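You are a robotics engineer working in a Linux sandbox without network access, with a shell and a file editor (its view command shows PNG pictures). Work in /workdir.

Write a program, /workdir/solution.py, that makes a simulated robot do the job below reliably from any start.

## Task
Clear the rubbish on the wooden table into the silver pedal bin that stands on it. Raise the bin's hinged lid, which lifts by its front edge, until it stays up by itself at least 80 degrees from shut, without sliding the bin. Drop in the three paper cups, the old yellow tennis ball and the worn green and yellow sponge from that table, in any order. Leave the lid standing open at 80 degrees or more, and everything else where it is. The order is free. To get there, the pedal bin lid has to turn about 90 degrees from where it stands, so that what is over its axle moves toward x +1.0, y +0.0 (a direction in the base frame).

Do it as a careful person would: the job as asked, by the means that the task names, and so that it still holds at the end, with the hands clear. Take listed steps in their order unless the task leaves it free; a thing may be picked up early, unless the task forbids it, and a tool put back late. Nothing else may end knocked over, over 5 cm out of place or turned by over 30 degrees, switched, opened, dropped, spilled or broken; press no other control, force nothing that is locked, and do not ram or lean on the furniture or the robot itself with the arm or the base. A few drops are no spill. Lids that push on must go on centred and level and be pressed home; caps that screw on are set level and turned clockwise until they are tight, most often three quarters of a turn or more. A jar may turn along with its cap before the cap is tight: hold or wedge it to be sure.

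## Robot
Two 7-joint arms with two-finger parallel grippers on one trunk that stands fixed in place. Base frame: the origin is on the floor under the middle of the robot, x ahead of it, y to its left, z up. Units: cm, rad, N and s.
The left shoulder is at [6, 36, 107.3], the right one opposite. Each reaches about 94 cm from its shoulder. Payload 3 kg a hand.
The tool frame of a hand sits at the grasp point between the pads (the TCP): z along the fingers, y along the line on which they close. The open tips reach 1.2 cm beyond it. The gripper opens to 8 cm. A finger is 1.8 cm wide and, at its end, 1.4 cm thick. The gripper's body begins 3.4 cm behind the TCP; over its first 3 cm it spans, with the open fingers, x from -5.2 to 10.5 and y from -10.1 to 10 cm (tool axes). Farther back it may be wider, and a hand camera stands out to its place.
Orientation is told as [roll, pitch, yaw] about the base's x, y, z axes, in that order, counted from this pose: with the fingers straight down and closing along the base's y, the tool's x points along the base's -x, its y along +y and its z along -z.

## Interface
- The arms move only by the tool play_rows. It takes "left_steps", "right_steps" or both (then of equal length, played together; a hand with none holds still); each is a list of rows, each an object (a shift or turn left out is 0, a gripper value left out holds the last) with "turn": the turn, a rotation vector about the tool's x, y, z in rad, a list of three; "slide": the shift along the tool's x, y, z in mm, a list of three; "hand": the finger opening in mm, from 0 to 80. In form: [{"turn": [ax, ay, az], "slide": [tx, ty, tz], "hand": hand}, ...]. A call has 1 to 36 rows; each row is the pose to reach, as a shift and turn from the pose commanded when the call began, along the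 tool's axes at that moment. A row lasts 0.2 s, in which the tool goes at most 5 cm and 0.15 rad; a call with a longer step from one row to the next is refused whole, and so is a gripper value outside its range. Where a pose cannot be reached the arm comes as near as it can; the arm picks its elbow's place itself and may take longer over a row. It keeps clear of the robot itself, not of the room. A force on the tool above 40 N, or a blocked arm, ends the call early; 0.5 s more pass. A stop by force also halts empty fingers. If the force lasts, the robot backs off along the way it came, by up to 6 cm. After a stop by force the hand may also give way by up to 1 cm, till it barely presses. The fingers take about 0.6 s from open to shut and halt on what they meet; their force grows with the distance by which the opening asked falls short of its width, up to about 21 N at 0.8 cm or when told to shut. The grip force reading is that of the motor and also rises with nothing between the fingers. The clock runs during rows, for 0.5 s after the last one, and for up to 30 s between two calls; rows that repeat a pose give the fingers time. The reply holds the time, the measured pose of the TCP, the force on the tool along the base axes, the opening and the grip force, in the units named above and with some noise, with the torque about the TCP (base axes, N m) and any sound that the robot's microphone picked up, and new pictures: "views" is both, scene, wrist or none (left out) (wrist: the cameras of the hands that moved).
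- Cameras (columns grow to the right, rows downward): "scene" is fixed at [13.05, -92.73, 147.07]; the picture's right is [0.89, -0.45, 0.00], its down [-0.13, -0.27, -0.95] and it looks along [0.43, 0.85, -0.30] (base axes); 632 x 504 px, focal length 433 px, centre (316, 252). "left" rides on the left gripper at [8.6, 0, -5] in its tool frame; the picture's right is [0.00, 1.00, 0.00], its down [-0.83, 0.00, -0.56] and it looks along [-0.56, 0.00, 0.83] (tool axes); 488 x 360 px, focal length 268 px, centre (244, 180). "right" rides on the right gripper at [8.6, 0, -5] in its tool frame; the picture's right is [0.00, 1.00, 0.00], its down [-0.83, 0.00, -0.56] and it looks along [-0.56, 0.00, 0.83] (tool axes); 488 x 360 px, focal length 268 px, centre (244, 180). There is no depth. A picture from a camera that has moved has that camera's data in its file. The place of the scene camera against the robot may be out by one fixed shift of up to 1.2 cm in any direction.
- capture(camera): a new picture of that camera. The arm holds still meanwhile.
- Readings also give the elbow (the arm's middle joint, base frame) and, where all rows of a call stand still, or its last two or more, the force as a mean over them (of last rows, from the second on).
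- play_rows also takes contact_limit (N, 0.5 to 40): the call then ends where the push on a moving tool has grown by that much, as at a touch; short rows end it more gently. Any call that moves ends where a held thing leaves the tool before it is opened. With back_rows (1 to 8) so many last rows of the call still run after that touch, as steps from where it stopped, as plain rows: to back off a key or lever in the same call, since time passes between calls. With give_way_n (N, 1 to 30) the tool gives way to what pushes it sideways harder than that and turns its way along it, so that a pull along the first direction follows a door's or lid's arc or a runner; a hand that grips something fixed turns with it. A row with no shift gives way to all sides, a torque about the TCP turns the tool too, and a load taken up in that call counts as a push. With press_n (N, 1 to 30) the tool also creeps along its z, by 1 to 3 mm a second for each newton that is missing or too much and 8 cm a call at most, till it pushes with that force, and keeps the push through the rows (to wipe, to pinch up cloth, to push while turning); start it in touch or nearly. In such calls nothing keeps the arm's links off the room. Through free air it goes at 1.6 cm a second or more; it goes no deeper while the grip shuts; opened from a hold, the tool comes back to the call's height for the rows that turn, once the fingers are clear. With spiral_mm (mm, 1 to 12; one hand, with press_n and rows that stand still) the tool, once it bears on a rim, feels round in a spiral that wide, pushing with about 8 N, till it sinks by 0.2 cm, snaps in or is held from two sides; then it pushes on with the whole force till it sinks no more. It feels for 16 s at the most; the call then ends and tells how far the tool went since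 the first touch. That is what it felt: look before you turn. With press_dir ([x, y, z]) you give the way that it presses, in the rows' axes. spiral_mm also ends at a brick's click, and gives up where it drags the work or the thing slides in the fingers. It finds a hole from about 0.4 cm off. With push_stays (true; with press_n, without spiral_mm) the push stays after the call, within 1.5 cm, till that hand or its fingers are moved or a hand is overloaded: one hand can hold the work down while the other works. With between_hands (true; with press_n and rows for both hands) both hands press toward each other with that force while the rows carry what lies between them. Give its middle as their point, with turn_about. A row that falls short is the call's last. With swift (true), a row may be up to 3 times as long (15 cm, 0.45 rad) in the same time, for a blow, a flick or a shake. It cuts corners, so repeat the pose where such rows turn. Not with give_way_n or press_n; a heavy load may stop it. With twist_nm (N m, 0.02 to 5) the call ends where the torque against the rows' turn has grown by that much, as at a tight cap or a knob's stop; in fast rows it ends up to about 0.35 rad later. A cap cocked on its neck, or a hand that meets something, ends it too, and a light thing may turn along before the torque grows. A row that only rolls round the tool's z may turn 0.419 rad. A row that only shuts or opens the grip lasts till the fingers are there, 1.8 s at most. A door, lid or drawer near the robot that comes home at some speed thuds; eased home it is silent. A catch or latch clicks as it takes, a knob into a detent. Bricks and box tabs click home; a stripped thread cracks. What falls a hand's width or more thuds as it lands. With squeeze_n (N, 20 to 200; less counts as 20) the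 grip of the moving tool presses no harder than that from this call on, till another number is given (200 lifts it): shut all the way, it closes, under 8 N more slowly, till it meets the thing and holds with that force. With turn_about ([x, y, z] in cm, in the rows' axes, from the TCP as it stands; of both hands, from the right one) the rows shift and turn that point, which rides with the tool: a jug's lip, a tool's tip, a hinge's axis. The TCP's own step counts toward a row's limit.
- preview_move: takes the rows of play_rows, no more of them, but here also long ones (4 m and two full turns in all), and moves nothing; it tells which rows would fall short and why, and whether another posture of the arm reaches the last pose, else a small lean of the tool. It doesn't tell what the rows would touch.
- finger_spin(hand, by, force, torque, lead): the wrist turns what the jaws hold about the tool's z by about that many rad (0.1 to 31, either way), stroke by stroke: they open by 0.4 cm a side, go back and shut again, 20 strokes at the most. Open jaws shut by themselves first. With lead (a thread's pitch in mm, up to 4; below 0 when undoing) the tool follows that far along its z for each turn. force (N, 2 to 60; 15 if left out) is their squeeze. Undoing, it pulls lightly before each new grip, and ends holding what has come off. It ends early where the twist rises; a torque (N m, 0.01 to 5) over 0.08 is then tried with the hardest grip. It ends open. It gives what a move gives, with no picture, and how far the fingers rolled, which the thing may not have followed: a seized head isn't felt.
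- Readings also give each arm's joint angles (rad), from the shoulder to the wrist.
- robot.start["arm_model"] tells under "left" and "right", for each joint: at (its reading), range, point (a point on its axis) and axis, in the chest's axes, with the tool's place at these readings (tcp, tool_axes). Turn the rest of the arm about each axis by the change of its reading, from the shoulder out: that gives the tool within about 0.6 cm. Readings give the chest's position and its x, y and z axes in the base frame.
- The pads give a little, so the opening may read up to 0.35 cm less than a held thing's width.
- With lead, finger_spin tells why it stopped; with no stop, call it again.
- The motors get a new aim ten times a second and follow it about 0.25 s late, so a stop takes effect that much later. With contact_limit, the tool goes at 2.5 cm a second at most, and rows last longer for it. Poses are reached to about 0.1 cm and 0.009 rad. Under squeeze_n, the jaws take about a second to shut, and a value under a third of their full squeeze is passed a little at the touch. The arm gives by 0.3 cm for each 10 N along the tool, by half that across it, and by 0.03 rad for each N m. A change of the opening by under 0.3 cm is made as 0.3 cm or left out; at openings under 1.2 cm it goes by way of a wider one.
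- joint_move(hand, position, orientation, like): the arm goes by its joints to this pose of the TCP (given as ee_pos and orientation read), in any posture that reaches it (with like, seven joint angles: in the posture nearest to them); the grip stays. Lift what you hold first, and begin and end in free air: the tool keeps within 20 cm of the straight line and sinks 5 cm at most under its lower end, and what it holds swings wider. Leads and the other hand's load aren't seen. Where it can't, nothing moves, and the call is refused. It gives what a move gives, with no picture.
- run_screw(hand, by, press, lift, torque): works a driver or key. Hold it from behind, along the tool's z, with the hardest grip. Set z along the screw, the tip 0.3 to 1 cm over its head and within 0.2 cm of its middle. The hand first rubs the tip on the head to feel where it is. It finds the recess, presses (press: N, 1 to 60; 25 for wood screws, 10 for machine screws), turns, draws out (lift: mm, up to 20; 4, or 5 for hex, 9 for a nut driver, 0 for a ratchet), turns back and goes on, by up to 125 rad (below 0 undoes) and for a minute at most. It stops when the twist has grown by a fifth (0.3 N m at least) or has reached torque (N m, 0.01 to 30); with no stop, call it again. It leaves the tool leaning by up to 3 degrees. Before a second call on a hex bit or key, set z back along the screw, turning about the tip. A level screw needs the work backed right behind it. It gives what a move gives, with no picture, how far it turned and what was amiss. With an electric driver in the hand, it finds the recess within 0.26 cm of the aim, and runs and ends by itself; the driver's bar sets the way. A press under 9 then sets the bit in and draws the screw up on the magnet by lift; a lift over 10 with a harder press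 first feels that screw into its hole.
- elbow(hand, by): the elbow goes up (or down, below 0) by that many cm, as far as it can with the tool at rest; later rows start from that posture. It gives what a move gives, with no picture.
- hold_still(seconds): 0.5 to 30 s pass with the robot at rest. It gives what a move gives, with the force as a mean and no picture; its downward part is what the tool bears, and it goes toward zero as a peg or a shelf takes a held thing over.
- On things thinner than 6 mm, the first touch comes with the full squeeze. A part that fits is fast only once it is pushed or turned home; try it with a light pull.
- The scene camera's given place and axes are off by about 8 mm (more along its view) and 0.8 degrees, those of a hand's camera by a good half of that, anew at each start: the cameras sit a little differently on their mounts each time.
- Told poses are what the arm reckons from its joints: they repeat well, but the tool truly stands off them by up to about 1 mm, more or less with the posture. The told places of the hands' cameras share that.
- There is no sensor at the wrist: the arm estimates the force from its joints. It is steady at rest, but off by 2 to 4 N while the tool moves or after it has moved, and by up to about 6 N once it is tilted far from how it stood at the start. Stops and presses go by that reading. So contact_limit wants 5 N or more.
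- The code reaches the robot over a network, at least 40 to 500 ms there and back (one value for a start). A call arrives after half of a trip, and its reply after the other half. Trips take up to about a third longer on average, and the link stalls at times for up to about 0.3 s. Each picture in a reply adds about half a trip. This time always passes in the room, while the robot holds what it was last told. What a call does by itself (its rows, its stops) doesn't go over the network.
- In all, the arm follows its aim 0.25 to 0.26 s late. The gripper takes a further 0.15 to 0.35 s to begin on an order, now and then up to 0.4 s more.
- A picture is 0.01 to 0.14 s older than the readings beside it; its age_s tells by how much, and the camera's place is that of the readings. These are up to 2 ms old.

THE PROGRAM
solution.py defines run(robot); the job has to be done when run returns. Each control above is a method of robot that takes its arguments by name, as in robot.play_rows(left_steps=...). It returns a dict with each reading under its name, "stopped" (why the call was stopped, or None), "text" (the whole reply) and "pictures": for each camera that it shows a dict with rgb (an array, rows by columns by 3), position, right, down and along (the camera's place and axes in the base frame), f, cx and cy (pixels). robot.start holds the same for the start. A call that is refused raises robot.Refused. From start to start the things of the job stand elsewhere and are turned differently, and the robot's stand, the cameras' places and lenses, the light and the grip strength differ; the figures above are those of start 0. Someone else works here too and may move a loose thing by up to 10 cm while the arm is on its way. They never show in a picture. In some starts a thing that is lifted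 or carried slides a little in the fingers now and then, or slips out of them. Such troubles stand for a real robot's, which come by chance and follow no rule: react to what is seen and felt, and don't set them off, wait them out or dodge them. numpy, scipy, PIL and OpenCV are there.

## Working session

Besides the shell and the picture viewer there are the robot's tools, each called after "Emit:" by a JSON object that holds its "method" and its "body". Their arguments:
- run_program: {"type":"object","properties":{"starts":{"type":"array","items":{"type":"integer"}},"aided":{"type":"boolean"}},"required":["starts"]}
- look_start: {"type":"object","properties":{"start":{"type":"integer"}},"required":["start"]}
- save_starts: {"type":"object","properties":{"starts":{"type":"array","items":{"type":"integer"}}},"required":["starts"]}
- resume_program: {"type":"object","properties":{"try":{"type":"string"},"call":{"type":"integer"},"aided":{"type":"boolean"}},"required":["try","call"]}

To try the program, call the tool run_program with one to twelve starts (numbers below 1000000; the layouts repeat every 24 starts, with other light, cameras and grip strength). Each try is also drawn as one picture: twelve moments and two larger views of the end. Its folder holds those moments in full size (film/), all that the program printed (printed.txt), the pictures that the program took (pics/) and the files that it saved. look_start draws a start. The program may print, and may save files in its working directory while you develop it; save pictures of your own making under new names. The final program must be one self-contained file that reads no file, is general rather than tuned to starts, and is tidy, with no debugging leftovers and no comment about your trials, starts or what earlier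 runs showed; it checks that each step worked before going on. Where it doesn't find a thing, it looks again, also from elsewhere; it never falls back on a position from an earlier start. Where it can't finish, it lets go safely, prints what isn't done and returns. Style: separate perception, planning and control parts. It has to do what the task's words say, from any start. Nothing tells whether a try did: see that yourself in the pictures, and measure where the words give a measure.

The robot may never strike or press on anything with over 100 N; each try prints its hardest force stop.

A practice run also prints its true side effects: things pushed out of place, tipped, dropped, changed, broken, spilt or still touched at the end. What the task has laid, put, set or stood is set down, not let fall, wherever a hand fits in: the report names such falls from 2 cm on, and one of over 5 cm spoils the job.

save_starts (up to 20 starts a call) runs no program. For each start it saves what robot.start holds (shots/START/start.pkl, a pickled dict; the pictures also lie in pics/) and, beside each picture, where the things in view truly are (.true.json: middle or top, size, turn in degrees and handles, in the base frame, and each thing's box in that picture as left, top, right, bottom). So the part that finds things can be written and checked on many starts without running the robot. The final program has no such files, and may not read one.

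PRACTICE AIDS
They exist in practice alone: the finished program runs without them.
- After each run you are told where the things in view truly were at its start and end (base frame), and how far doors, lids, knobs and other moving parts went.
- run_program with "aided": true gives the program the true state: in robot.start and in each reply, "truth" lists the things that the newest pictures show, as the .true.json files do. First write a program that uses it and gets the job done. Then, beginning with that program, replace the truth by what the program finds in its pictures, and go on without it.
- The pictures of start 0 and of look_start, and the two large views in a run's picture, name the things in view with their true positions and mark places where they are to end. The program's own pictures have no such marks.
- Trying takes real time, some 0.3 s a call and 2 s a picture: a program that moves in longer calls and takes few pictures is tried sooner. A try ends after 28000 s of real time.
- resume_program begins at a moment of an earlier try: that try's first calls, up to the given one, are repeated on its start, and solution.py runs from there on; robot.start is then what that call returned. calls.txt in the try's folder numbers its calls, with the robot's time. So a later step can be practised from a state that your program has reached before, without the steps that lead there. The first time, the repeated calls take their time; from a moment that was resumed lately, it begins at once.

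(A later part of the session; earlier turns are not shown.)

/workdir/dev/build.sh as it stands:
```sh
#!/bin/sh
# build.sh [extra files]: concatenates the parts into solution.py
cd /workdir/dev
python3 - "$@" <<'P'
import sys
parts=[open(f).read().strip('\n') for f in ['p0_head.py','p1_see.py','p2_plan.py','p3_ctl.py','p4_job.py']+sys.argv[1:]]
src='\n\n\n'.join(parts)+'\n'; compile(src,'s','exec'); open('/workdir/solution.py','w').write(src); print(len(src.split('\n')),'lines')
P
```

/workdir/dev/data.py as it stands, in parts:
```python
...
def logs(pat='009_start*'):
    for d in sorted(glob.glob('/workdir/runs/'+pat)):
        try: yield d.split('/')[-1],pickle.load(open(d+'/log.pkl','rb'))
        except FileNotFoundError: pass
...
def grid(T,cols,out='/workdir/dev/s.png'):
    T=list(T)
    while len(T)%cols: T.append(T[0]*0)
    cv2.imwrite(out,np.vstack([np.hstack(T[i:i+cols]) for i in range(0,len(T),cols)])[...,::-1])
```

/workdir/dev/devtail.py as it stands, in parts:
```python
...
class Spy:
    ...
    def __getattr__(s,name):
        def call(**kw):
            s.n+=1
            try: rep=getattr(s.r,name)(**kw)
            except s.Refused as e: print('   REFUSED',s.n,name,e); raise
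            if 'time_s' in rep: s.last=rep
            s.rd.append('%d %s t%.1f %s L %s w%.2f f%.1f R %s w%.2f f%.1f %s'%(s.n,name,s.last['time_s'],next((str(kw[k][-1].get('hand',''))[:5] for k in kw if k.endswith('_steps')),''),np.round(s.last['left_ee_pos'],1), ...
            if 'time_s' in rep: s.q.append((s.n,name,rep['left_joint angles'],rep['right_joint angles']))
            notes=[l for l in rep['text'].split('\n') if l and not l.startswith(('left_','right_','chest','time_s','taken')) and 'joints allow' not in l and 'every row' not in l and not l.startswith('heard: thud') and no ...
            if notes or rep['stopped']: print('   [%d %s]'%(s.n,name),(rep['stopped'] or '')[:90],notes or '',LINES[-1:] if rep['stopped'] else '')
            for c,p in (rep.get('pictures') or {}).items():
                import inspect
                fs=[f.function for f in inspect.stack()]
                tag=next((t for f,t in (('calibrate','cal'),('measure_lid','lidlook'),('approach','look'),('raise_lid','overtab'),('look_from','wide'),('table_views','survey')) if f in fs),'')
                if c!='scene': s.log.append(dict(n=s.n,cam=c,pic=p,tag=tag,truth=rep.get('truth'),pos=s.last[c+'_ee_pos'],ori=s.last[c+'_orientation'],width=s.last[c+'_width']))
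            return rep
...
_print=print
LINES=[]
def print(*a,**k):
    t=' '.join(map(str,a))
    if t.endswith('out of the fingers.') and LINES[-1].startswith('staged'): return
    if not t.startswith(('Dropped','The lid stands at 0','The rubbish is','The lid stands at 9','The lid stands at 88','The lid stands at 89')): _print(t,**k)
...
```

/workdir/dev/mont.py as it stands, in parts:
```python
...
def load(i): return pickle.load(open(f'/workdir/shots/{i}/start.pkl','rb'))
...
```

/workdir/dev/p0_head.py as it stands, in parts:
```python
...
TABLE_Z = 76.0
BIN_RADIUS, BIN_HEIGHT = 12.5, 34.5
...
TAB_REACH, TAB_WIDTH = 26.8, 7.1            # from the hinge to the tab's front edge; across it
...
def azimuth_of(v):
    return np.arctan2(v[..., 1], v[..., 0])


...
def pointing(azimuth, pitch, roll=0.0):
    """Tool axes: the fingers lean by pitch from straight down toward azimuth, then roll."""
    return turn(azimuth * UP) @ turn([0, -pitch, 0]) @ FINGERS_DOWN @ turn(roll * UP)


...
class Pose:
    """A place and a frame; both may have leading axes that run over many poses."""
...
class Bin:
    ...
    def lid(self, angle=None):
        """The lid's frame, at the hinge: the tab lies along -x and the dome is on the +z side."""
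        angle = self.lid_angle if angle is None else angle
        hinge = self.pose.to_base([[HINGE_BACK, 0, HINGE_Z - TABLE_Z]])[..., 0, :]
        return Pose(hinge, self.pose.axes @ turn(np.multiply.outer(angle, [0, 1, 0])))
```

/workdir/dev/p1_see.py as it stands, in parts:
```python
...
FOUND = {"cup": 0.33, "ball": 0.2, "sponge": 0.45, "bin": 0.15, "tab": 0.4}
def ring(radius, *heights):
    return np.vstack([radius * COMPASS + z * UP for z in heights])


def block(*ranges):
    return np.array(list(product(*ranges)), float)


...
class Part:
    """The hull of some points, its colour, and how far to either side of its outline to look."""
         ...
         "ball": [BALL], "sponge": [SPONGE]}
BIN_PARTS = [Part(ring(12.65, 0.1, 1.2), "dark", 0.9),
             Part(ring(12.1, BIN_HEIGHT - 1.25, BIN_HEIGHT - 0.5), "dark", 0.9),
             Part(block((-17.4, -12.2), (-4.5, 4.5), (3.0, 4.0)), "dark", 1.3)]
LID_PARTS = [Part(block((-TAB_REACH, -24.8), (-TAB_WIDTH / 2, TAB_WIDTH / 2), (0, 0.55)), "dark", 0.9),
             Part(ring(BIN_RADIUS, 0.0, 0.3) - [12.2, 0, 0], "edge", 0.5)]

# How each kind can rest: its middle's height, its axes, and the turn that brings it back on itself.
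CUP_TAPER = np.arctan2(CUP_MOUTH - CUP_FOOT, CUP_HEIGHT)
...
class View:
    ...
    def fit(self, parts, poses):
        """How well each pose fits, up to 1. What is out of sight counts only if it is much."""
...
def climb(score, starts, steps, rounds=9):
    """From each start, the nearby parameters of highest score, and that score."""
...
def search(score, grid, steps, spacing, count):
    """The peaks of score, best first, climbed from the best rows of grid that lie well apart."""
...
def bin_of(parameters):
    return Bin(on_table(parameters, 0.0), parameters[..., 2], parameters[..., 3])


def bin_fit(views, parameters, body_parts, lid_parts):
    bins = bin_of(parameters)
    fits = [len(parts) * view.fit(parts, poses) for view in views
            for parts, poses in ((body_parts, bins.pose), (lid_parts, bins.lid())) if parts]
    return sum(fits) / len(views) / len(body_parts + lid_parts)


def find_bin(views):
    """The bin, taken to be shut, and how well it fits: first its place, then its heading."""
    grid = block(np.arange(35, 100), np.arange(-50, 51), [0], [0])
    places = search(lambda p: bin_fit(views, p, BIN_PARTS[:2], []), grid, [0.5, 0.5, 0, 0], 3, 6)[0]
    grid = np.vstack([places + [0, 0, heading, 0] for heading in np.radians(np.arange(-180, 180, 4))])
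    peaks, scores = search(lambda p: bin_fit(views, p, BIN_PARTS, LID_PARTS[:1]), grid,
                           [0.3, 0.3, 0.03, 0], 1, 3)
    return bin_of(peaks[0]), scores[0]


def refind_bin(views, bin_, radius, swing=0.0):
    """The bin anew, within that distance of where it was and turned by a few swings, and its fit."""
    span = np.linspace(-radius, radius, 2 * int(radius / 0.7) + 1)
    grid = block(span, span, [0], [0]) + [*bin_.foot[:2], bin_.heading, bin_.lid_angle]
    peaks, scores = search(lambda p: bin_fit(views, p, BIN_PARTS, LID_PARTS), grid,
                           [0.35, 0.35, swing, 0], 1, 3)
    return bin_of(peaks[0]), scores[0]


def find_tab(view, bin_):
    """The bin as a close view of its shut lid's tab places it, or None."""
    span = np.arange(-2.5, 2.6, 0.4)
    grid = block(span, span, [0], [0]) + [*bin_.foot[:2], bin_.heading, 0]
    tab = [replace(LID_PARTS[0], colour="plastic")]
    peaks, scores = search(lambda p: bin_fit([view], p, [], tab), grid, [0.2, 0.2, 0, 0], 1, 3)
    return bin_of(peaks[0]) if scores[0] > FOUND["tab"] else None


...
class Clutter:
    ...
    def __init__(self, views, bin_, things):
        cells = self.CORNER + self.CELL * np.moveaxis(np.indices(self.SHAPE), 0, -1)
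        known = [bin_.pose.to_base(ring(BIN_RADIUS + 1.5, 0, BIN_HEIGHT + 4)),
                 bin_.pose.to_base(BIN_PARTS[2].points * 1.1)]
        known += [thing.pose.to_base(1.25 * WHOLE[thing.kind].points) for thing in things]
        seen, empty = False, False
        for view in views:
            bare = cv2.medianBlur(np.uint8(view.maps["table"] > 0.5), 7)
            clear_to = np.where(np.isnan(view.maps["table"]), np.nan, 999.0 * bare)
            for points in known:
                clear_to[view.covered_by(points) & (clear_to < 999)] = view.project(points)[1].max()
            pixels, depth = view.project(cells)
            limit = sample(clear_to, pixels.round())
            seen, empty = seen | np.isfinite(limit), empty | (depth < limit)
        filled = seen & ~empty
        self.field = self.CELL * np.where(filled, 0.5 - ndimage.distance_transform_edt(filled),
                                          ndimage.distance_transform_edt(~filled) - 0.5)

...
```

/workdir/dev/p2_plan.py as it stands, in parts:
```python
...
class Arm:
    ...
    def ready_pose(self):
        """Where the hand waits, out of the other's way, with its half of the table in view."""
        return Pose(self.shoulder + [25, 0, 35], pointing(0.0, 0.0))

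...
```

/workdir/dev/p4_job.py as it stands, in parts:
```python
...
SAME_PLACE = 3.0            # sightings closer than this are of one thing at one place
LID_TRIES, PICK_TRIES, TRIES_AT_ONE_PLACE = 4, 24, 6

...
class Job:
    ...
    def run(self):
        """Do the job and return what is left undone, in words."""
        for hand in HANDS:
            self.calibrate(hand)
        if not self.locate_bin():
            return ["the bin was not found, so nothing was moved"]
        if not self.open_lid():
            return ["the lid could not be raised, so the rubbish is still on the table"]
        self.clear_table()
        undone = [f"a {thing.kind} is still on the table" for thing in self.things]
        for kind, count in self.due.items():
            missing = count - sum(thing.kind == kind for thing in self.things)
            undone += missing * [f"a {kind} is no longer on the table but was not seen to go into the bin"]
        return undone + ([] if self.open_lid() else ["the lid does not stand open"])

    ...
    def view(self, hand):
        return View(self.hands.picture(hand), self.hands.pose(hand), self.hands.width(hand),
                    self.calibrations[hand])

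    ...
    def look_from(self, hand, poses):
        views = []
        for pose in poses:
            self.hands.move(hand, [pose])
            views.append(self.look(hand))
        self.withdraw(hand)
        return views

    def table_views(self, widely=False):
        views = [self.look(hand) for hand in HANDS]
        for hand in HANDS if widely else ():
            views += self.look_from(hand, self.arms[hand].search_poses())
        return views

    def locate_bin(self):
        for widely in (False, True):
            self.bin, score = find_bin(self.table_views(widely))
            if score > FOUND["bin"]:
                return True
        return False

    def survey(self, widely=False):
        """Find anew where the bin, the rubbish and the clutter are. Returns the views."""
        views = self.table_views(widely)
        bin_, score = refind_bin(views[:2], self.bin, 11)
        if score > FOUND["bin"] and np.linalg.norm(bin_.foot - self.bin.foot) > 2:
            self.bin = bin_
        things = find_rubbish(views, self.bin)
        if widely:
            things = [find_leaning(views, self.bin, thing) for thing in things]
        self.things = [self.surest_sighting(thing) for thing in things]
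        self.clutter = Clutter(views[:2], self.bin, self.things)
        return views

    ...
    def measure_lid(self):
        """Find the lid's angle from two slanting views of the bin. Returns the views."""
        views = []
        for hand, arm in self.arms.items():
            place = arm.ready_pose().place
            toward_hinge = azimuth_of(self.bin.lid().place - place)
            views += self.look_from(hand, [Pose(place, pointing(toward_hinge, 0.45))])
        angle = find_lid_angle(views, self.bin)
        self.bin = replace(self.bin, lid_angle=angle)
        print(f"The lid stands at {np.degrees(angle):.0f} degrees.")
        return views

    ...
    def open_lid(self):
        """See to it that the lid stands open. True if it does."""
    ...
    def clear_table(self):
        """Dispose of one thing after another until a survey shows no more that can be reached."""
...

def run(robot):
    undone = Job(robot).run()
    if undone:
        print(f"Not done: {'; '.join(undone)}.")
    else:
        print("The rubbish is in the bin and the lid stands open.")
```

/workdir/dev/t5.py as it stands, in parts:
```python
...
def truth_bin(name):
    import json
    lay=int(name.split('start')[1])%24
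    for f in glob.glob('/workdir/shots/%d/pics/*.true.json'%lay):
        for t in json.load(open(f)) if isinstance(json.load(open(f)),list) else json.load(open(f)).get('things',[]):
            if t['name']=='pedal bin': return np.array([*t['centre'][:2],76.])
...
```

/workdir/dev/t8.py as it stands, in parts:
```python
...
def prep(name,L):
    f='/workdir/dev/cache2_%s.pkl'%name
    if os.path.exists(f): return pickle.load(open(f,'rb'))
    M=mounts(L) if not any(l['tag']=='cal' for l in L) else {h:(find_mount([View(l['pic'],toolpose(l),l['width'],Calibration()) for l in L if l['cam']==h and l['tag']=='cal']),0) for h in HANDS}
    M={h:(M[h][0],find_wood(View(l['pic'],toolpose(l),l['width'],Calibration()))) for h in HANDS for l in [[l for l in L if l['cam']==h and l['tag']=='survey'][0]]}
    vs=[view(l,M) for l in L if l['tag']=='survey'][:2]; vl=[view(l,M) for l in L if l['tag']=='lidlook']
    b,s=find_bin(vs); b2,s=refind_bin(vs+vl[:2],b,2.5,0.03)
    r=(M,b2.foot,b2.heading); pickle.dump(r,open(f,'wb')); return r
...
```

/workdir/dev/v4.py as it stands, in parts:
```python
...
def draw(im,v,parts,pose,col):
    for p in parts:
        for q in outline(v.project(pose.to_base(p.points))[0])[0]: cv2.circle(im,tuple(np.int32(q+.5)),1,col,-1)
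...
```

View /workdir/dev/s.png

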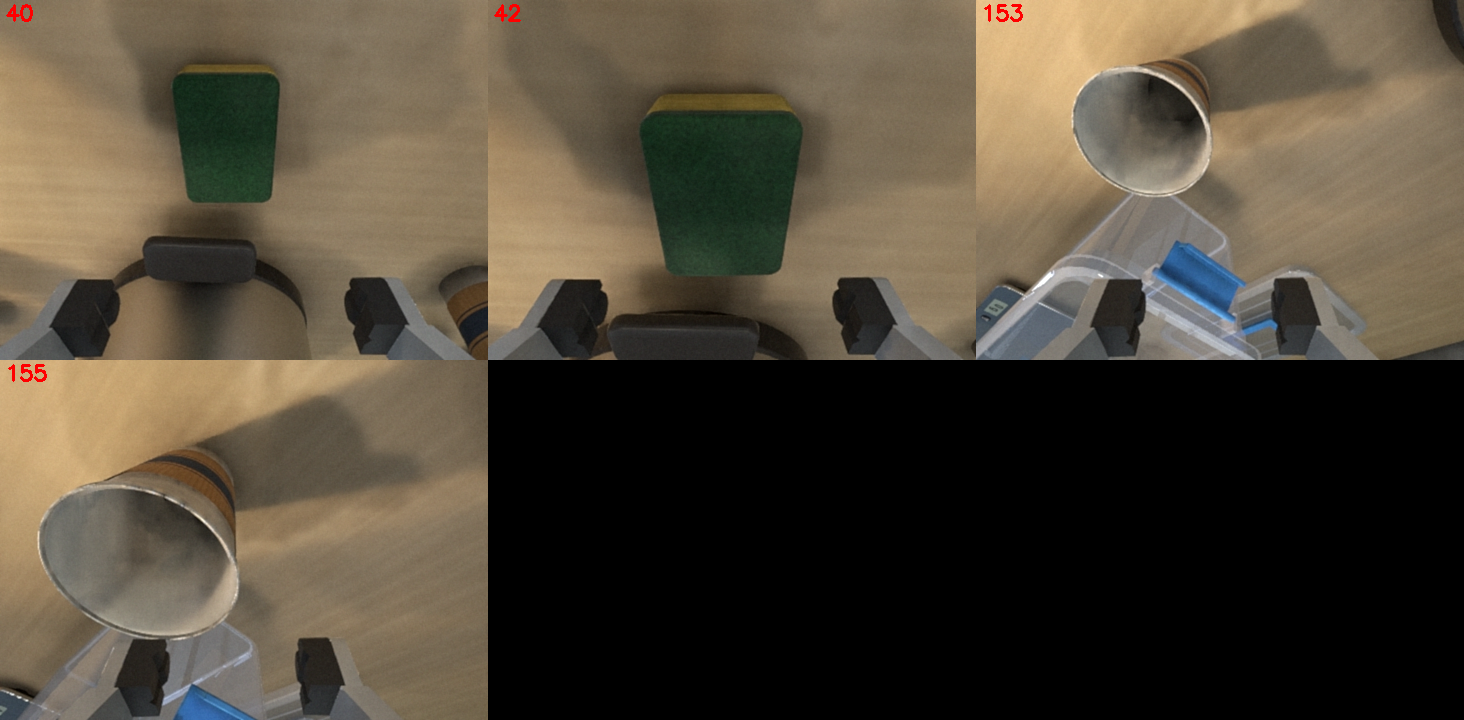

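```bash
cd /workdir/dev; cat > l8.py <<'E'
from t8 import *
T=[]
for pat in sys.argv[1:]:
  for name,L in logs(pat):
    M,foot,hd=prep(name,L); tb=truth_bin(name)
    ls=[l for l in L if l['tag']=='survey'][:2]; vs=[view(l,M) for l in ls]
    b,s=find_bin(vs); p=np.array([[*tb[:2],0,0]])
    pk,sc=climb(lambda p: bin_fit(vs,p,BIN_PARTS,LID_PARTS[:1]),p,[.3,.3,.03,0])
    print(name,'found',b.foot[:2],np.degrees(b.heading).round(),round(s,2),'true',pk[0],sc, [[round(float(v.fit([P],bin_of(pk[0]).pose)),2) for P in BIN_PARTS] for v in vs])
    for l,v in zip(ls,vs):
        im=l['pic']['rgb'].copy()
        for bb,col in ((b,(255,0,0)),(bin_of(pk[0]),(0,255,0))): draw(im,v,BIN_PARTS,bb.pose,col); draw(im,v,LID_PARTS[:1],bb.lid(),col)
        T.append(im)
grid(T[:6],2)
E
python3 l8.py 050_start164 050_start44 050_start92 050_start212 050_start68 050_start188 050_start116 050_start740
```

```text
050_start164 found [79.54  7.86] 21.0 0.16 true [ 59.59 -25.41   0.     0.  ] [0.28] [[0.35, 0.0, 0.42], [0.35, -0.08, 0.61]]
050_start44 found [ 59.87 -24.97] 0.0 0.26 true [ 59.87 -24.97   0.01   0.  ] [0.26] [[0.23, 0.01, 0.37], [0.29, -0.09, 0.6]]
050_start92 found [ 59.61 -25.06] -0.0 0.31 true [ 59.61 -25.06  -0.01   0.  ] [0.31] [[0.44, 0.0, 0.6], [0.31, -0.11, 0.61]]
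050_start212 found [ 59.86 -25.38] -2.0 0.31 true [ 59.85 -25.16  -0.     0.  ] [0.31] [[0.38, 0.0, 0.52], [0.3, -0.09, 0.65]]
050_start68 found [ 59.51 -24.99] -2.0 0.27 true [ 59.52 -24.99  -0.03   0.  ] [0.27] [[0.48, 0.0, 0.42], [0.19, -0.08, 0.59]]
050_start188 found [ 59.51 -25.46] 0.0 0.32 true [ 59.51 -25.45   0.     0.  ] [0.32] [[0.51, 0.0, 0.45], [0.33, -0.1, 0.71]]
050_start116 found [ 59.62 -25.15] 0.0 0.27 true [ 59.61 -25.15   0.     0.  ] [0.27] [[0.43, 0.0, 0.39], [0.3, -0.12, 0.58]]
050_start740 found [ 60.01 -24.86] 0.0 0.31 true [ 60.  -24.9  -0.    0. ] [0.31] [[0.48, 0.0, 0.46], [0.32, -0.09, 0.61]]
```

View /workdir/dev/s.png

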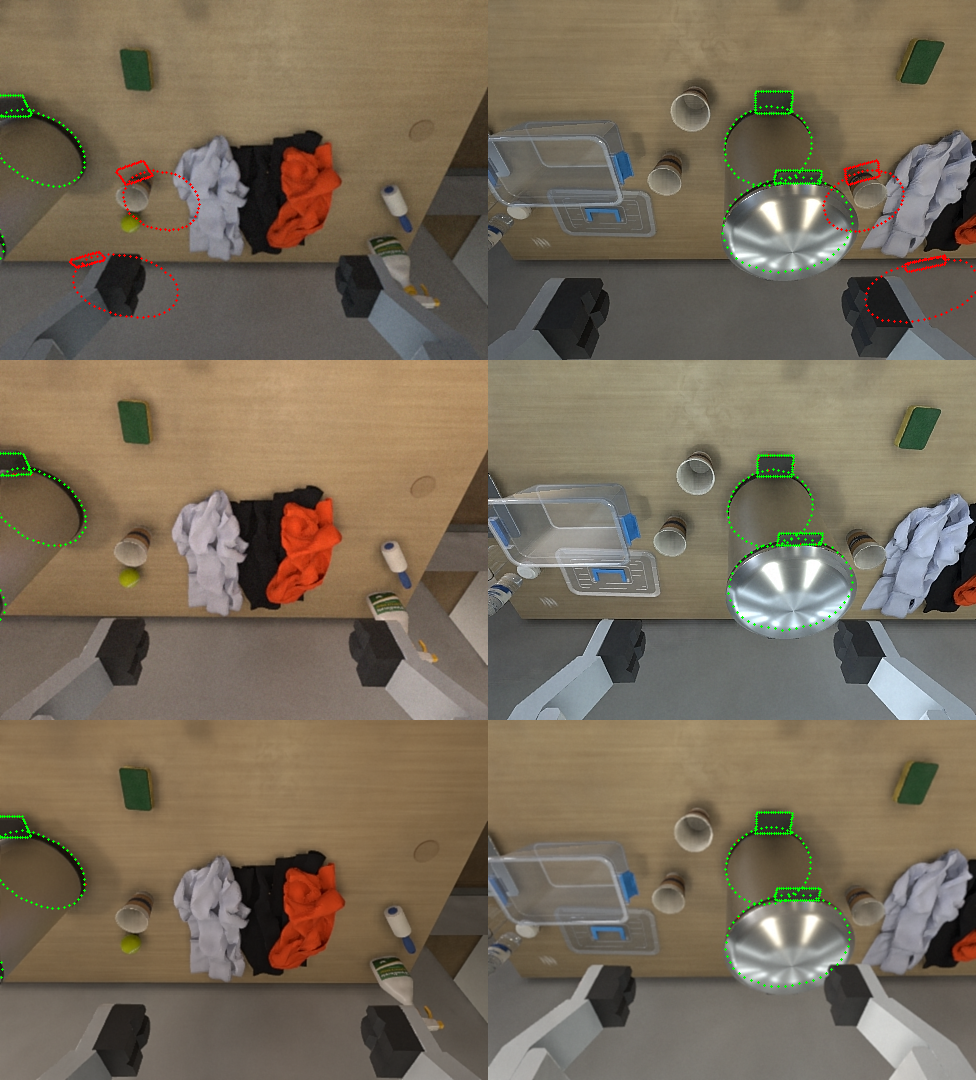

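```bash
cd /workdir/dev; cat > l9.py <<'E'
from t8 import *
from multiprocessing import Pool
def work(d):
    name=d.split('/')[-2]; L=pickle.load(open(d,'rb'))
    if sum(l['tag']=='cal' for l in L)<4: return None
    M,foot,hd=prep(name,L); tb=truth_bin(name)
    ls=[l for l in L if l['tag']=='survey'][:2]; vs=[view(l,M) for l in ls]
    g = block(np.arange(35, 100), np.arange(-50, 51), [0], [0]); out=[]
    for parts in (BIN_PARTS[:2],BIN_PARTS[:1]):
        pl,sc = search(lambda p: bin_fit(vs, p, parts, []), g, [0.5, 0.5, 0, 0], 3, 40)
        ok=np.linalg.norm(pl[:,:2]-tb[:2],axis=1)<2; out.append(int(ok.argmax()) if ok.any() else 99)
        if len(parts)==2: P=pl
    g=np.vstack([P + [0, 0, h, 0] for h in np.radians(np.arange(-180, 180, 4))])
    pk,sc=search(lambda p: bin_fit(vs, p, BIN_PARTS, LID_PARTS[:1]), g,[0.3, 0.3, 0.03, 0], 3, 8)
    ok=np.linalg.norm(pk[:,:2]-tb[:2],axis=1)<2
    return name,int(name.split('start')[1])%24,out,round(sc[ok].max() if ok.any() else 0,2),round(sc[~ok].max(),2)
if __name__=='__main__':
    D=sorted(glob.glob('/workdir/runs/04[0-9]_*/log.pkl')+glob.glob('/workdir/runs/05*/log.pkl')+glob.glob('/workdir/runs/03[0-9]_*/log.pkl'))
    seen=set(); D=[d for d in D if not (d.split('start')[1] in seen or seen.add(d.split('start')[1]))]
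    print(len(D)); R=[r for r in Pool(2).map(work,D) if r]
    for lay in range(24):
        r=[x for x in R if x[1]==lay]
        if r: print(lay,len(r),'rank',[x[2][0] for x in r],'foot only',[x[2][1] for x in r],'true min',min(x[3] for x in r),'false max',max(x[4] for x in r))
E
time python3 l9.py
```

```text
59
0 3 rank [0, 0, 0] foot only [0, 0, 0] true min 0.35 false max 0.22
1 2 rank [0, 0] foot only [0, 0] true min 0.37 false max 0.18
2 4 rank [0, 0, 1, 0] foot only [0, 0, 0, 0] true min 0.21 false max 0.18
3 3 rank [0, 0, 0] foot only [0, 0, 0] true min 0.38 false max 0.22
4 3 rank [0, 0, 0] foot only [0, 0, 0] true min 0.35 false max 0.18
5 2 rank [0, 0] foot only [0, 0] true min 0.46 false max 0.17
6 2 rank [0, 0] foot only [0, 0] true min 0.39 false max 0.18
7 2 rank [0, 0] foot only [0, 0] true min 0.39 false max 0.18
8 2 rank [0, 0] foot only [0, 0] true min 0.46 false max 0.16
9 1 rank [0] foot only [0] true min 0.49 false max 0.15
10 2 rank [0, 0] foot only [0, 0] true min 0.36 false max 0.2
11 1 rank [0] foot only [0] true min 0.33 false max 0.14
12 2 rank [0, 0] foot only [0, 0] true min 0.44 false max 0.17
13 3 rank [0, 0, 0] foot only [0, 0, 0] true min 0.36 false max 0.16
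14 3 rank [0, 0, 0] foot only [0, 0, 0] true min 0.31 false max 0.19
15 2 rank [0, 0] foot only [0, 0] true min 0.41 false max 0.17
16 2 rank [0, 0] foot only [0, 0] true min 0.39 false max 0.16
17 3 rank [0, 0, 0] foot only [0, 0, 0] true min 0.28 false max 0.18
18 2 rank [0, 0] foot only [0, 0] true min 0.3 false max 0.19
19 3 rank [0, 0, 0] foot only [0, 0, 0] true min 0.31 false max 0.18
20 9 rank [1, 4, 2, 1, 1, 3, 1, 1, 3] foot only [1, 2, 1, 0, 0, 1, 0, 0, 1] true min 0.26 false max 0.26
22 3 rank [0, 0, 0] foot only [0, 0, 0] true min 0.42 false max 0.18
real	3m53.721s
user	6m50.395s
sys	0m14.176s
```

```bash
cd /workdir/dev; cat > l10.py <<'E'
from t8 import *
from multiprocessing import Pool
def work(d):
    name=d.split('/')[-2]; L=pickle.load(open(d,'rb'))
    if sum(l['tag']=='cal' for l in L)<4: return None
    M,foot,hd=prep(name,L); tb=truth_bin(name)
    S=[view(l,M) for l in [l for l in L if l['tag']=='survey'][:2]]
    C=[view(l,M) for l in [l for l in L if l['tag']=='cal'][::2]]
    K=[view(l,M) for l in [l for l in L if l['tag']=='lidlook'][:2]]
    g0 = block(np.arange(35, 100), np.arange(-50, 51), [0], [0]); out=[]
    for vs in (S+C,S+K):
        P,sc = search(lambda p: bin_fit(vs, p, BIN_PARTS[:1], []), g0, [0.5, 0.5, 0, 0], 3, 20)
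        ok=np.linalg.norm(P[:,:2]-tb[:2],axis=1)<2; rank=int(ok.argmax()) if ok.any() else 99
        g=np.vstack([P + [0, 0, h, 0] for h in np.radians(np.arange(-180, 180, 4))])
        pk,sc=search(lambda p: bin_fit(vs, p, BIN_PARTS, LID_PARTS[:1]), g,[0.3, 0.3, 0.03, 0], 3, 5)
        ok=np.linalg.norm(pk[:,:2]-tb[:2],axis=1)<2
        out.append((rank,round(sc[ok].max() if ok.any() else 0,2),round(sc[~ok].max(),2)))
    return name,int(name.split('start')[1])%24,out,[l['pos'] for l in L if l['tag']=='cal'][::2]
if __name__=='__main__':
    D=sorted(glob.glob('/workdir/runs/04[0-9]_*/log.pkl')+glob.glob('/workdir/runs/05*/log.pkl')+glob.glob('/workdir/runs/03[0-9]_*/log.pkl'))
    seen=set(); D=[d for d in D if not (d.split('start')[1] in seen or seen.add(d.split('start')[1]))]
    print(len(D)); R=[r for r in Pool(2).map(work,D) if r]
    for lay in range(24):
        r=[x for x in R if x[1]==lay]
        if r: print(lay,len(r),*['| rank %d true %.2f false %.2f'%(max(x[2][k][0] for x in r),min(x[2][k][1] for x in r),max(x[2][k][2] for x in r)) for k in (0,1)],np.round(r[0][3]).tolist())
E
time python3 l10.py
```

```text
59
0 3 | rank 0 true 0.32 false 0.15 | rank 0 true 0.36 false 0.20 [[31.0, 12.0, 148.0], [29.0, -18.0, 148.0]]
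1 2 | rank 0 true 0.34 false 0.14 | rank 0 true 0.39 false 0.19 [[33.0, 25.0, 148.0], [33.0, -6.0, 148.0]]
2 4 | rank 1 true 0.22 false 0.13 | rank 0 true 0.28 false 0.18 [[33.0, 5.0, 148.0], [29.0, -17.0, 148.0]]
3 3 | rank 0 true 0.31 false 0.17 | rank 0 true 0.38 false 0.17 [[32.0, 9.0, 151.0], [29.0, -17.0, 148.0]]
4 3 | rank 0 true 0.29 false 0.15 | rank 0 true 0.39 false 0.17 [[29.0, 16.0, 148.0], [33.0, -6.0, 148.0]]
5 2 | rank 0 true 0.38 false 0.13 | rank 0 true 0.43 false 0.15 [[32.0, 10.0, 148.0], [31.0, -13.0, 148.0]]
6 2 | rank 0 true 0.37 false 0.11 | rank 0 true 0.37 false 0.16 [[30.0, 15.0, 148.0], [33.0, -8.0, 148.0]]
7 2 | rank 0 true 0.33 false 0.13 | rank 0 true 0.42 false 0.14 [[31.0, 14.0, 148.0], [29.0, -17.0, 148.0]]
8 2 | rank 0 true 0.37 false 0.18 | rank 0 true 0.41 false 0.17 [[31.0, 12.0, 148.0], [31.0, -13.0, 148.0]]
9 1 | rank 0 true 0.42 false 0.12 | rank 0 true 0.45 false 0.19 [[29.0, 18.0, 148.0], [33.0, -6.0, 148.0]]
10 2 | rank 0 true 0.32 false 0.20 | rank 0 true 0.40 false 0.16 [[32.0, 11.0, 148.0], [29.0, -18.0, 151.0]]
11 1 | rank 0 true 0.28 false 0.12 | rank 0 true 0.34 false 0.13 [[32.0, 11.0, 148.0], [30.0, -16.0, 148.0]]
12 2 | rank 0 true 0.36 false 0.13 | rank 0 true 0.44 false 0.20 [[30.0, 15.0, 148.0], [31.0, -13.0, 148.0]]
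13 3 | rank 0 true 0.32 false 0.13 | rank 0 true 0.39 false 0.19 [[31.0, 13.0, 150.0], [31.0, -13.0, 151.0]]
14 3 | rank 0 true 0.29 false 0.16 | rank 0 true 0.34 false 0.16 [[31.0, 12.0, 148.0], [29.0, -16.0, 151.0]]
15 2 | rank 0 true 0.36 false 0.14 | rank 0 true 0.44 false 0.19 [[29.0, 18.0, 148.0], [32.0, -9.0, 148.0]]
16 2 | rank 0 true 0.35 false 0.13 | rank 0 true 0.45 false 0.16 [[32.0, 11.0, 148.0], [30.0, -16.0, 148.0]]
17 3 | rank 0 true 0.26 false 0.16 | rank 0 true 0.30 false 0.16 [[29.0, 18.0, 148.0], [32.0, -9.0, 151.0]]
18 2 | rank 0 true 0.31 false 0.15 | rank 0 true 0.32 false 0.18 [[31.0, 26.0, 148.0], [33.0, -5.0, 148.0]]
19 3 | rank 0 true 0.27 false 0.13 | rank 0 true 0.31 false 0.20 [[32.0, 10.0, 148.0], [32.0, -11.0, 148.0]]
20 9 | rank 3 true 0.26 false 0.18 | rank 2 true 0.25 false 0.18 [[34.0, 3.0, 148.0], [31.0, -27.0, 148.0]]
22 3 | rank 0 true 0.36 false 0.13 | rank 0 true 0.40 false 0.19 [[32.0, 10.0, 148.0], [30.0, -14.0, 150.0]]
real	3m0.465s
user	5m1.862s
sys	0m27.261s
```

```bash
cd /workdir/dev; cat > l11.py <<'E'
from t8 import *
from multiprocessing import Pool
def work(d):
    name=d.split('/')[-2]; L=pickle.load(open(d,'rb'))
    if sum(l['tag']=='cal' for l in L)<4: return None
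    M,foot,hd=prep(name,L); tb=truth_bin(name)
    vs=[view(l,M) for t in ('survey','lidlook') for l in [l for l in L if l['tag']==t][:2]]
    g0 = block(np.arange(35, 100), np.arange(-50, 51), [0], [0]); out=[]
    P,sc = search(lambda p: bin_fit(vs, p, BIN_PARTS[:2], []), g0, [0.5, 0.5, 0, 0], 3, 20)
    ok=np.linalg.norm(P[:,:2]-tb[:2],axis=1)<2; rank=int(ok.argmax()) if ok.any() else 99
    g=np.vstack([P + [0, 0, h, 0] for h in np.radians(np.arange(-180, 180, 4))])
    pk,sc=search(lambda p: bin_fit(vs, p, BIN_PARTS, LID_PARTS[:1]), g,[0.3, 0.3, 0.03, 0], 3, 5)
    ok=np.linalg.norm(pk[:,:2]-tb[:2],axis=1)<2
    f=lambda b,l:bin_fit(vs,pk,b,l)
    parts=np.array([f([p],[]) for p in BIN_PARTS]+[f([],[p]) for p in LID_PARTS]+[f([],[replace(LID_PARTS[0],colour='plastic')]),f([replace(BIN_PARTS[2],colour='plastic')],[])]).T
    return name,int(name.split('start')[1])%24,rank,parts[ok][0],parts[~ok]
if __name__=='__main__':
    D=sorted(glob.glob('/workdir/runs/04[0-9]_*/log.pkl')+glob.glob('/workdir/runs/05*/log.pkl')+glob.glob('/workdir/runs/03[0-9]_*/log.pkl'))
    seen=set(); D=[d for d in D if not (d.split('start')[1] in seen or seen.add(d.split('start')[1]))]
    R=[r for r in Pool(2).map(work,D) if r]; pickle.dump(R,open('l11.pkl','wb'))
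    print('ranks',sorted(r[2] for r in R)[-8:])
    T=np.array([r[3] for r in R]); F=np.vstack([r[4] for r in R])
    print('foot rim pedal tab edge tabP pedalP'); print(T.min(0),T.mean(0)); print(F.max(0),F.mean(0))
    for w in ([1,1,1,1,0,0,0],[1,1,1,1,1,0,0],[1,0,1,1,1,0,0],[1,1,1,0,1,1,0],[1,0,0,0,1,1,1]):
        w=np.array(w)/sum(w); print(w,'true min %.2f false max %.2f worst ratio %.2f'%((T@w).min(),(F@w).max(),min(r[3]@w/(r[4]@w).max() for r in R)))
E
time python3 l11.py
```

```text
ranks [0, 0, 0, 0, 0, 0, 1, 3]
foot rim pedal tab edge tabP pedalP
[ 0.2  -0.02  0.35  0.25  0.49  0.21  0.3 ] [0.29 0.17 0.53 0.55 0.65 0.51 0.53]
[0.32 0.21 0.56 0.44 0.58 0.22 0.54] [0.1  0.09 0.18 0.17 0.28 0.08 0.07]
[0.25 0.25 0.25 0.25 0.   0.   0.  ] true min 0.22 false max 0.20 worst ratio 1.46
[0.2 0.2 0.2 0.2 0.2 0.  0. ] true min 0.27 false max 0.26 worst ratio 1.47
[0.25 0.   0.25 0.25 0.25 0.   0.  ] true min 0.33 false max 0.30 worst ratio 1.60
[0.2 0.2 0.2 0.  0.2 0.2 0. ] true min 0.27 false max 0.23 worst ratio 1.67
[0.25 0.   0.   0.   0.25 0.25 0.25] true min 0.31 false max 0.24 worst ratio 2.20
real	1m50.494s
user	3m7.200s
sys	0m20.958s
```

```bash
cd /workdir/dev; cp p1_see.py p1_v7.py; python3 - <<'E'
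s=open('p1_see.py').read()
old=s[s.index('BIN_PARTS = ['):s.index('# How each kind can rest')]
new='''FOOT = Part(ring(12.65, 0.1, 1.2), "dark", 0.9)
RIM = Part(ring(12.1, BIN_HEIGHT - 1.25, BIN_HEIGHT - 0.5), "dark", 0.9)
PEDAL = Part(block((-17.4, -12.2), (-4.5, 4.5), (3.0, 4.0)), "dark", 1.3)
TAB = Part(block((-TAB_REACH, -24.8), (-TAB_WIDTH / 2, TAB_WIDTH / 2), (0, 0.55)), "dark", 0.9)
LID_EDGE = Part(ring(BIN_RADIUS, 0.0, 0.3) - [12.2, 0, 0], "edge", 0.5)
BIN_PARTS, LID_PARTS = [FOOT, RIM, PEDAL], [TAB, LID_EDGE]
PLASTIC_PEDAL, PLASTIC_TAB = (replace(part, colour="plastic") for part in (PEDAL, TAB))

'''
s=s.replace(old,new)
old=s[s.index('    places = search(lambda p: bin_fit(views, p, BIN_PARTS[:2]'):s.index('def refind_bin(')]
new='''    places = search(lambda p: bin_fit(views, p, [FOOT, RIM], []), grid, [0.5, 0.5, 0, 0], 3, 24)[0]
    grid = np.vstack([places + [0, 0, heading, 0] for heading in np.radians(np.arange(-180, 180, 4))])
    peaks, scores = search(lambda p: bin_fit(views, p, [FOOT, PLASTIC_PEDAL], [PLASTIC_TAB, LID_EDGE]),
                           grid, [0.3, 0.3, 0.03, 0], 1, 6)
    return bin_of(peaks[0]), scores[0]


'''
s=s.replace(old,new)
s=s.replace('''    tab = [replace(LID_PARTS[0], colour="plastic")]
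    peaks, scores = search(lambda p: bin_fit([view], p, [], tab), grid''','''    peaks, scores = search(lambda p: bin_fit([view], p, [], [PLASTIC_TAB]), grid''')
s=s.replace("BIN_PARTS[2].points","PEDAL.points")
open('p1_see.py','w').write(s)

s=open('p4_job.py').read()
old=s[s.index('        if not self.locate_bin():'):s.index('        self.clear_table()')]
new='''        if not any(self.locate_bin(widely) and self.open_lid() for widely in (False, True)):
            return ["the bin's lid was not found or not raised, so the rubbish is still on the table"]
'''
s=s.replace(old,new)
old=s[s.index('    def locate_bin(self):'):s.index('    def survey(')]
new='''    def slanting_views(self, target):
        views = []
        for hand, arm in self.arms.items():
            place = arm.ready_pose().place
            views += self.look_from(hand, [Pose(place, pointing(azimuth_of(target - place), 0.45))])
        return views

    def locate_bin(self, widely):
        self.bin, score = find_bin(self.table_views(widely) + self.slanting_views(STRAIGHT_AHEAD))
        return score > FOUND["bin"]

'''
s=s.replace(old,new)
old=s[s.index('''        views = []
        for hand, arm in self.arms.items():
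            place = arm.ready_pose().place
            toward_hinge'''):s.index('        angle = find_lid_angle')]
s=s.replace(old,"        views = self.slanting_views(self.bin.lid().place)\n")
s=s.replace("LID_TRIES, PICK_TRIES, TRIES_AT_ONE_PLACE = 4, 24, 6","STRAIGHT_AHEAD = np.array([80.0, 0.0, TABLE_Z])\nLID_TRIES, PICK_TRIES, TRIES_AT_ONE_PLACE = 3, 24, 6")
open('p4_job.py','w').write(s)
s=open('devtail.py').read()
s=s.replace("('measure_lid','lidlook'),","('measure_lid','lidlook'),('slanting_views','slant'),")
s=s.replace("def run(robot):",'''_find_bin=find_bin
def find_bin(views):
    b,s=_find_bin(views); LINES.append('FIND %s %.1f s%.2f n%d'%(b.foot[:2].round(1),np.degrees(b.heading),s,len(views))); return b,s
def run(robot):''')
open('devtail.py','w').write(s)
E
cat > widebin.py <<'E'

_lb=Job.locate_bin
def locate_bin(self,widely):
    _lb(self,False); _lb(self,True); _print(LINES); raise SystemExit
Job.locate_bin=locate_bin
_r2=run
def run(robot):
    try: _r2(robot)
    except SystemExit: pass
E
./build.sh devtail.py widebin.py
```

```text
1487 lines
```

Emit:
{"method": "run_program", "body": {"starts": [164,44,2,17,18,26], "aided": true}}

```text
start 164: the program ran to its end; ended at 54 s after 37 calls; force stops 0; side effects: none; picture: runs/051_start164/film.png
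truly, at the start (base frame, cm): pedal bin lid middle [59.9, -25.0, 112.3], turned to -0.0 degrees (shut 0.0, open 94.0); paper cup middle [45.3, -44.9, 81.6], turned 72.0 degrees; pedal bin middle [60.0, -25.0, 93.2], turned -90.0 degrees; paper cup middle [69.4, 3.6, 81.6], turned -13.0 degrees; paper cup middle [64.5, -53.5, 81.6], turned 92.0 degrees; tennis ball middle [85.8, -3.3, 79.3], turned -149.0 degrees; sponge middle [36.1, 9.4, 77.6]
truly, at the end (base frame, cm): pedal bin lid middle [59.9, -25.0, 112.3], turned to -0.0 degrees (shut 0.0, open 94.0); paper cup middle [45.3, -44.9, 81.6], turned 72.0 degrees; pedal bin middle [60.0, -25.0, 93.2], turned -90.0 degrees; paper cup middle [69.4, 3.6, 81.6], turned -13.0 degrees; paper cup middle [64.5, -53.5, 81.6], turned 92.0 degrees; tennis ball middle [85.8, -3.3, 79.3], turned -149.0 degrees; sponge middle [36.1, 9.4, 77.6]
truly, parts that move: pedal bin lid turns from 0 (shut) to 94 (open) degrees: -0 at the start, -0 to -0 on the way, -0 at the end
['FIND [ 60.  -25.4] 0.6 s0.43 n4', 'FIND [ 59.9 -25.4] 0.7 s0.38 n10']

start 44: the program ran to its end; ended at 68 s after 38 calls; force stops 0; side effects: none; picture: runs/051_start44/film.png
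truly, at the start (base frame, cm): pedal bin lid middle [59.9, -25.0, 112.3], turned to -0.0 degrees (shut 0.0, open 94.0); paper cup middle [45.3, -44.9, 81.6], turned 72.0 degrees; pedal bin middle [60.0, -25.0, 93.2], turned -90.0 degrees; paper cup middle [69.4, 3.6, 81.6], turned -13.0 degrees; paper cup middle [64.5, -53.5, 81.6], turned 92.0 degrees; tennis ball middle [85.8, -3.3, 79.3], turned -149.0 degrees; sponge middle [36.1, 9.4, 77.6]
truly, at the end (base frame, cm): pedal bin lid middle [59.9, -25.0, 112.3], turned to -0.0 degrees (shut 0.0, open 94.0); paper cup middle [45.3, -44.9, 81.6], turned 72.0 degrees; pedal bin middle [60.0, -25.0, 93.2], turned -90.0 degrees; paper cup middle [69.4, 3.6, 81.6], turned -13.0 degrees; paper cup middle [64.5, -53.5, 81.6], turned 92.0 degrees; tennis ball middle [85.8, -3.3, 79.3], turned -149.0 degrees; sponge middle [36.1, 9.4, 77.6]
truly, parts that move: pedal bin lid turns from 0 (shut) to 94 (open) degrees: -0 at the start, -0 to -0 on the way, -0 at the end
['FIND [ 59.3 -25. ] 0.1 s0.34 n4', 'FIND [ 60.  -24.8] 1.2 s0.36 n10']

start 2: the program ran to its end; ended at 58 s after 38 calls; force stops 0; side effects: none; picture: runs/051_start2/film.png
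truly, at the start (base frame, cm): pedal bin lid middle [59.9, -15.0, 112.3], turned to -0.0 degrees (shut 0.0, open 94.0); paper cup middle [51.0, -34.0, 81.6], turned -11.0 degrees; pedal bin middle [60.0, -15.0, 93.2], turned -90.0 degrees; paper cup middle [49.3, 12.9, 81.6], turned -114.0 degrees; paper cup middle [84.0, -34.6, 81.6], turned -9.0 degrees; tennis ball middle [72.4, 7.6, 79.3], turned -105.0 degrees; sponge middle [32.9, 12.4, 77.6]
truly, at the end (base frame, cm): pedal bin lid middle [59.9, -15.0, 112.3], turned to -0.0 degrees (shut 0.0, open 94.0); paper cup middle [51.0, -34.0, 81.6], turned -11.0 degrees; pedal bin middle [60.0, -15.0, 93.2], turned -90.0 degrees; paper cup middle [49.3, 12.9, 81.6], turned -114.0 degrees; paper cup middle [84.0, -34.6, 81.6], turned -9.0 degrees; tennis ball middle [72.4, 7.6, 79.3], turned -105.0 degrees; sponge middle [32.9, 12.4, 77.6]
truly, parts that move: pedal bin lid turns from 0 (shut) to 94 (open) degrees: -0 at the start, -0 to -0 on the way, -0 at the end
['FIND [ 60.1 -15.1] 0.7 s0.51 n4', 'FIND [ 60.  -15.2] -0.0 s0.45 n10']

start 17: the program ran to its end; ended at 59 s after 38 calls; force stops 0; side effects: none; picture: runs/051_start17/film.png
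truly, at the start (base frame, cm): pedal bin lid middle [59.9, 10.0, 112.3], turned to -0.0 degrees (shut 0.0, open 94.0); paper cup middle [47.5, -21.9, 81.6], turned 85.0 degrees; pedal bin middle [60.0, 10.0, 93.2], turned -90.0 degrees; paper cup middle [51.6, 40.4, 81.6], turned -93.0 degrees; paper cup middle [59.6, -18.7, 81.6], turned -177.0 degrees; tennis ball middle [64.2, 40.8, 79.3], turned 95.0 degrees; sponge middle [34.4, 11.9, 77.6]
truly, at the end (base frame, cm): pedal bin lid middle [59.9, 10.0, 112.3], turned to -0.0 degrees (shut 0.0, open 94.0); paper cup middle [47.5, -21.9, 81.6], turned 85.0 degrees; pedal bin middle [60.0, 10.0, 93.2], turned -90.0 degrees; paper cup middle [51.6, 40.4, 81.6], turned -93.0 degrees; paper cup middle [59.6, -18.7, 81.6], turned -177.0 degrees; tennis ball middle [64.2, 40.8, 79.3], turned 95.0 degrees; sponge middle [34.4, 11.9, 77.6]
truly, parts that move: pedal bin lid turns from 0 (shut) to 94 (open) degrees: -0 at the start, -0 to -0 on the way, -0 at the end
['FIND [60.   9.9] 0.5 s0.54 n4', 'FIND [59.9  9.9] 0.3 s0.43 n10']

start 18: the program ran to its end; ended at 70 s after 38 calls; force stops 0; side effects: none; picture: runs/051_start18/film.png
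truly, at the start (base frame, cm): pedal bin lid middle [59.9, 15.0, 112.3], turned to -0.0 degrees (shut 0.0, open 94.0); paper cup middle [50.7, -9.0, 81.6], turned -170.0 degrees; pedal bin middle [60.0, 15.0, 93.2], turned -90.0 degrees; paper cup middle [47.9, 42.0, 81.6], turned 77.0 degrees; paper cup middle [68.8, -7.0, 81.6], turned 38.0 degrees; tennis ball middle [82.2, 40.9, 79.3], turned -101.0 degrees; sponge middle [26.6, 23.4, 77.6]
truly, at the end (base frame, cm): pedal bin lid middle [59.9, 15.0, 112.3], turned to -0.0 degrees (shut 0.0, open 94.0); paper cup middle [50.7, -9.0, 81.6], turned -170.0 degrees; pedal bin middle [60.0, 15.0, 93.2], turned -90.0 degrees; paper cup middle [47.9, 42.0, 81.6], turned 77.0 degrees; paper cup middle [68.8, -7.0, 81.6], turned 38.0 degrees; tennis ball middle [82.2, 40.9, 79.3], turned -101.0 degrees; sponge middle [26.6, 23.4, 77.6]
truly, parts that move: pedal bin lid turns from 0 (shut) to 94 (open) degrees: -0 at the start, -0 to -0 on the way, -0 at the end
['FIND [60.3 14.7] -0.3 s0.43 n4', 'FIND [60.1 14.9] 0.3 s0.37 n10']

start 26: the program ran to its end; ended at 59 s after 38 calls; force stops 0; side effects: none; picture: runs/051_start26/film.png
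truly, at the start (base frame, cm): pedal bin lid middle [59.9, -15.0, 112.3], turned to -0.0 degrees (shut 0.0, open 94.0); paper cup middle [51.0, -34.0, 81.6], turned -11.0 degrees; pedal bin middle [60.0, -15.0, 93.2], turned -90.0 degrees; paper cup middle [49.3, 12.9, 81.6], turned -114.0 degrees; paper cup middle [84.0, -34.6, 81.6], turned -9.0 degrees; tennis ball middle [72.4, 7.6, 79.3], turned -105.0 degrees; sponge middle [32.9, 12.4, 77.6]
truly, at the end (base frame, cm): pedal bin lid middle [59.9, -15.0, 112.3], turned to -0.0 degrees (shut 0.0, open 94.0); paper cup middle [51.0, -34.0, 81.6], turned -11.0 degrees; pedal bin middle [60.0, -15.0, 93.2], turned -90.0 degrees; paper cup middle [49.3, 12.9, 81.6], turned -114.0 degrees; paper cup middle [84.0, -34.6, 81.6], turned -9.0 degrees; tennis ball middle [72.4, 7.6, 79.3], turned -105.0 degrees; sponge middle [32.9, 12.4, 77.6]
truly, parts that move: pedal bin lid turns from 0 (shut) to 94 (open) degrees: -0 at the start, -0 to -0 on the way, -0 at the end
['FIND [ 60.1 -15.3] 0.5 s0.47 n4', 'FIND [ 60.1 -15.2] 0.8 s0.39 n10']
```

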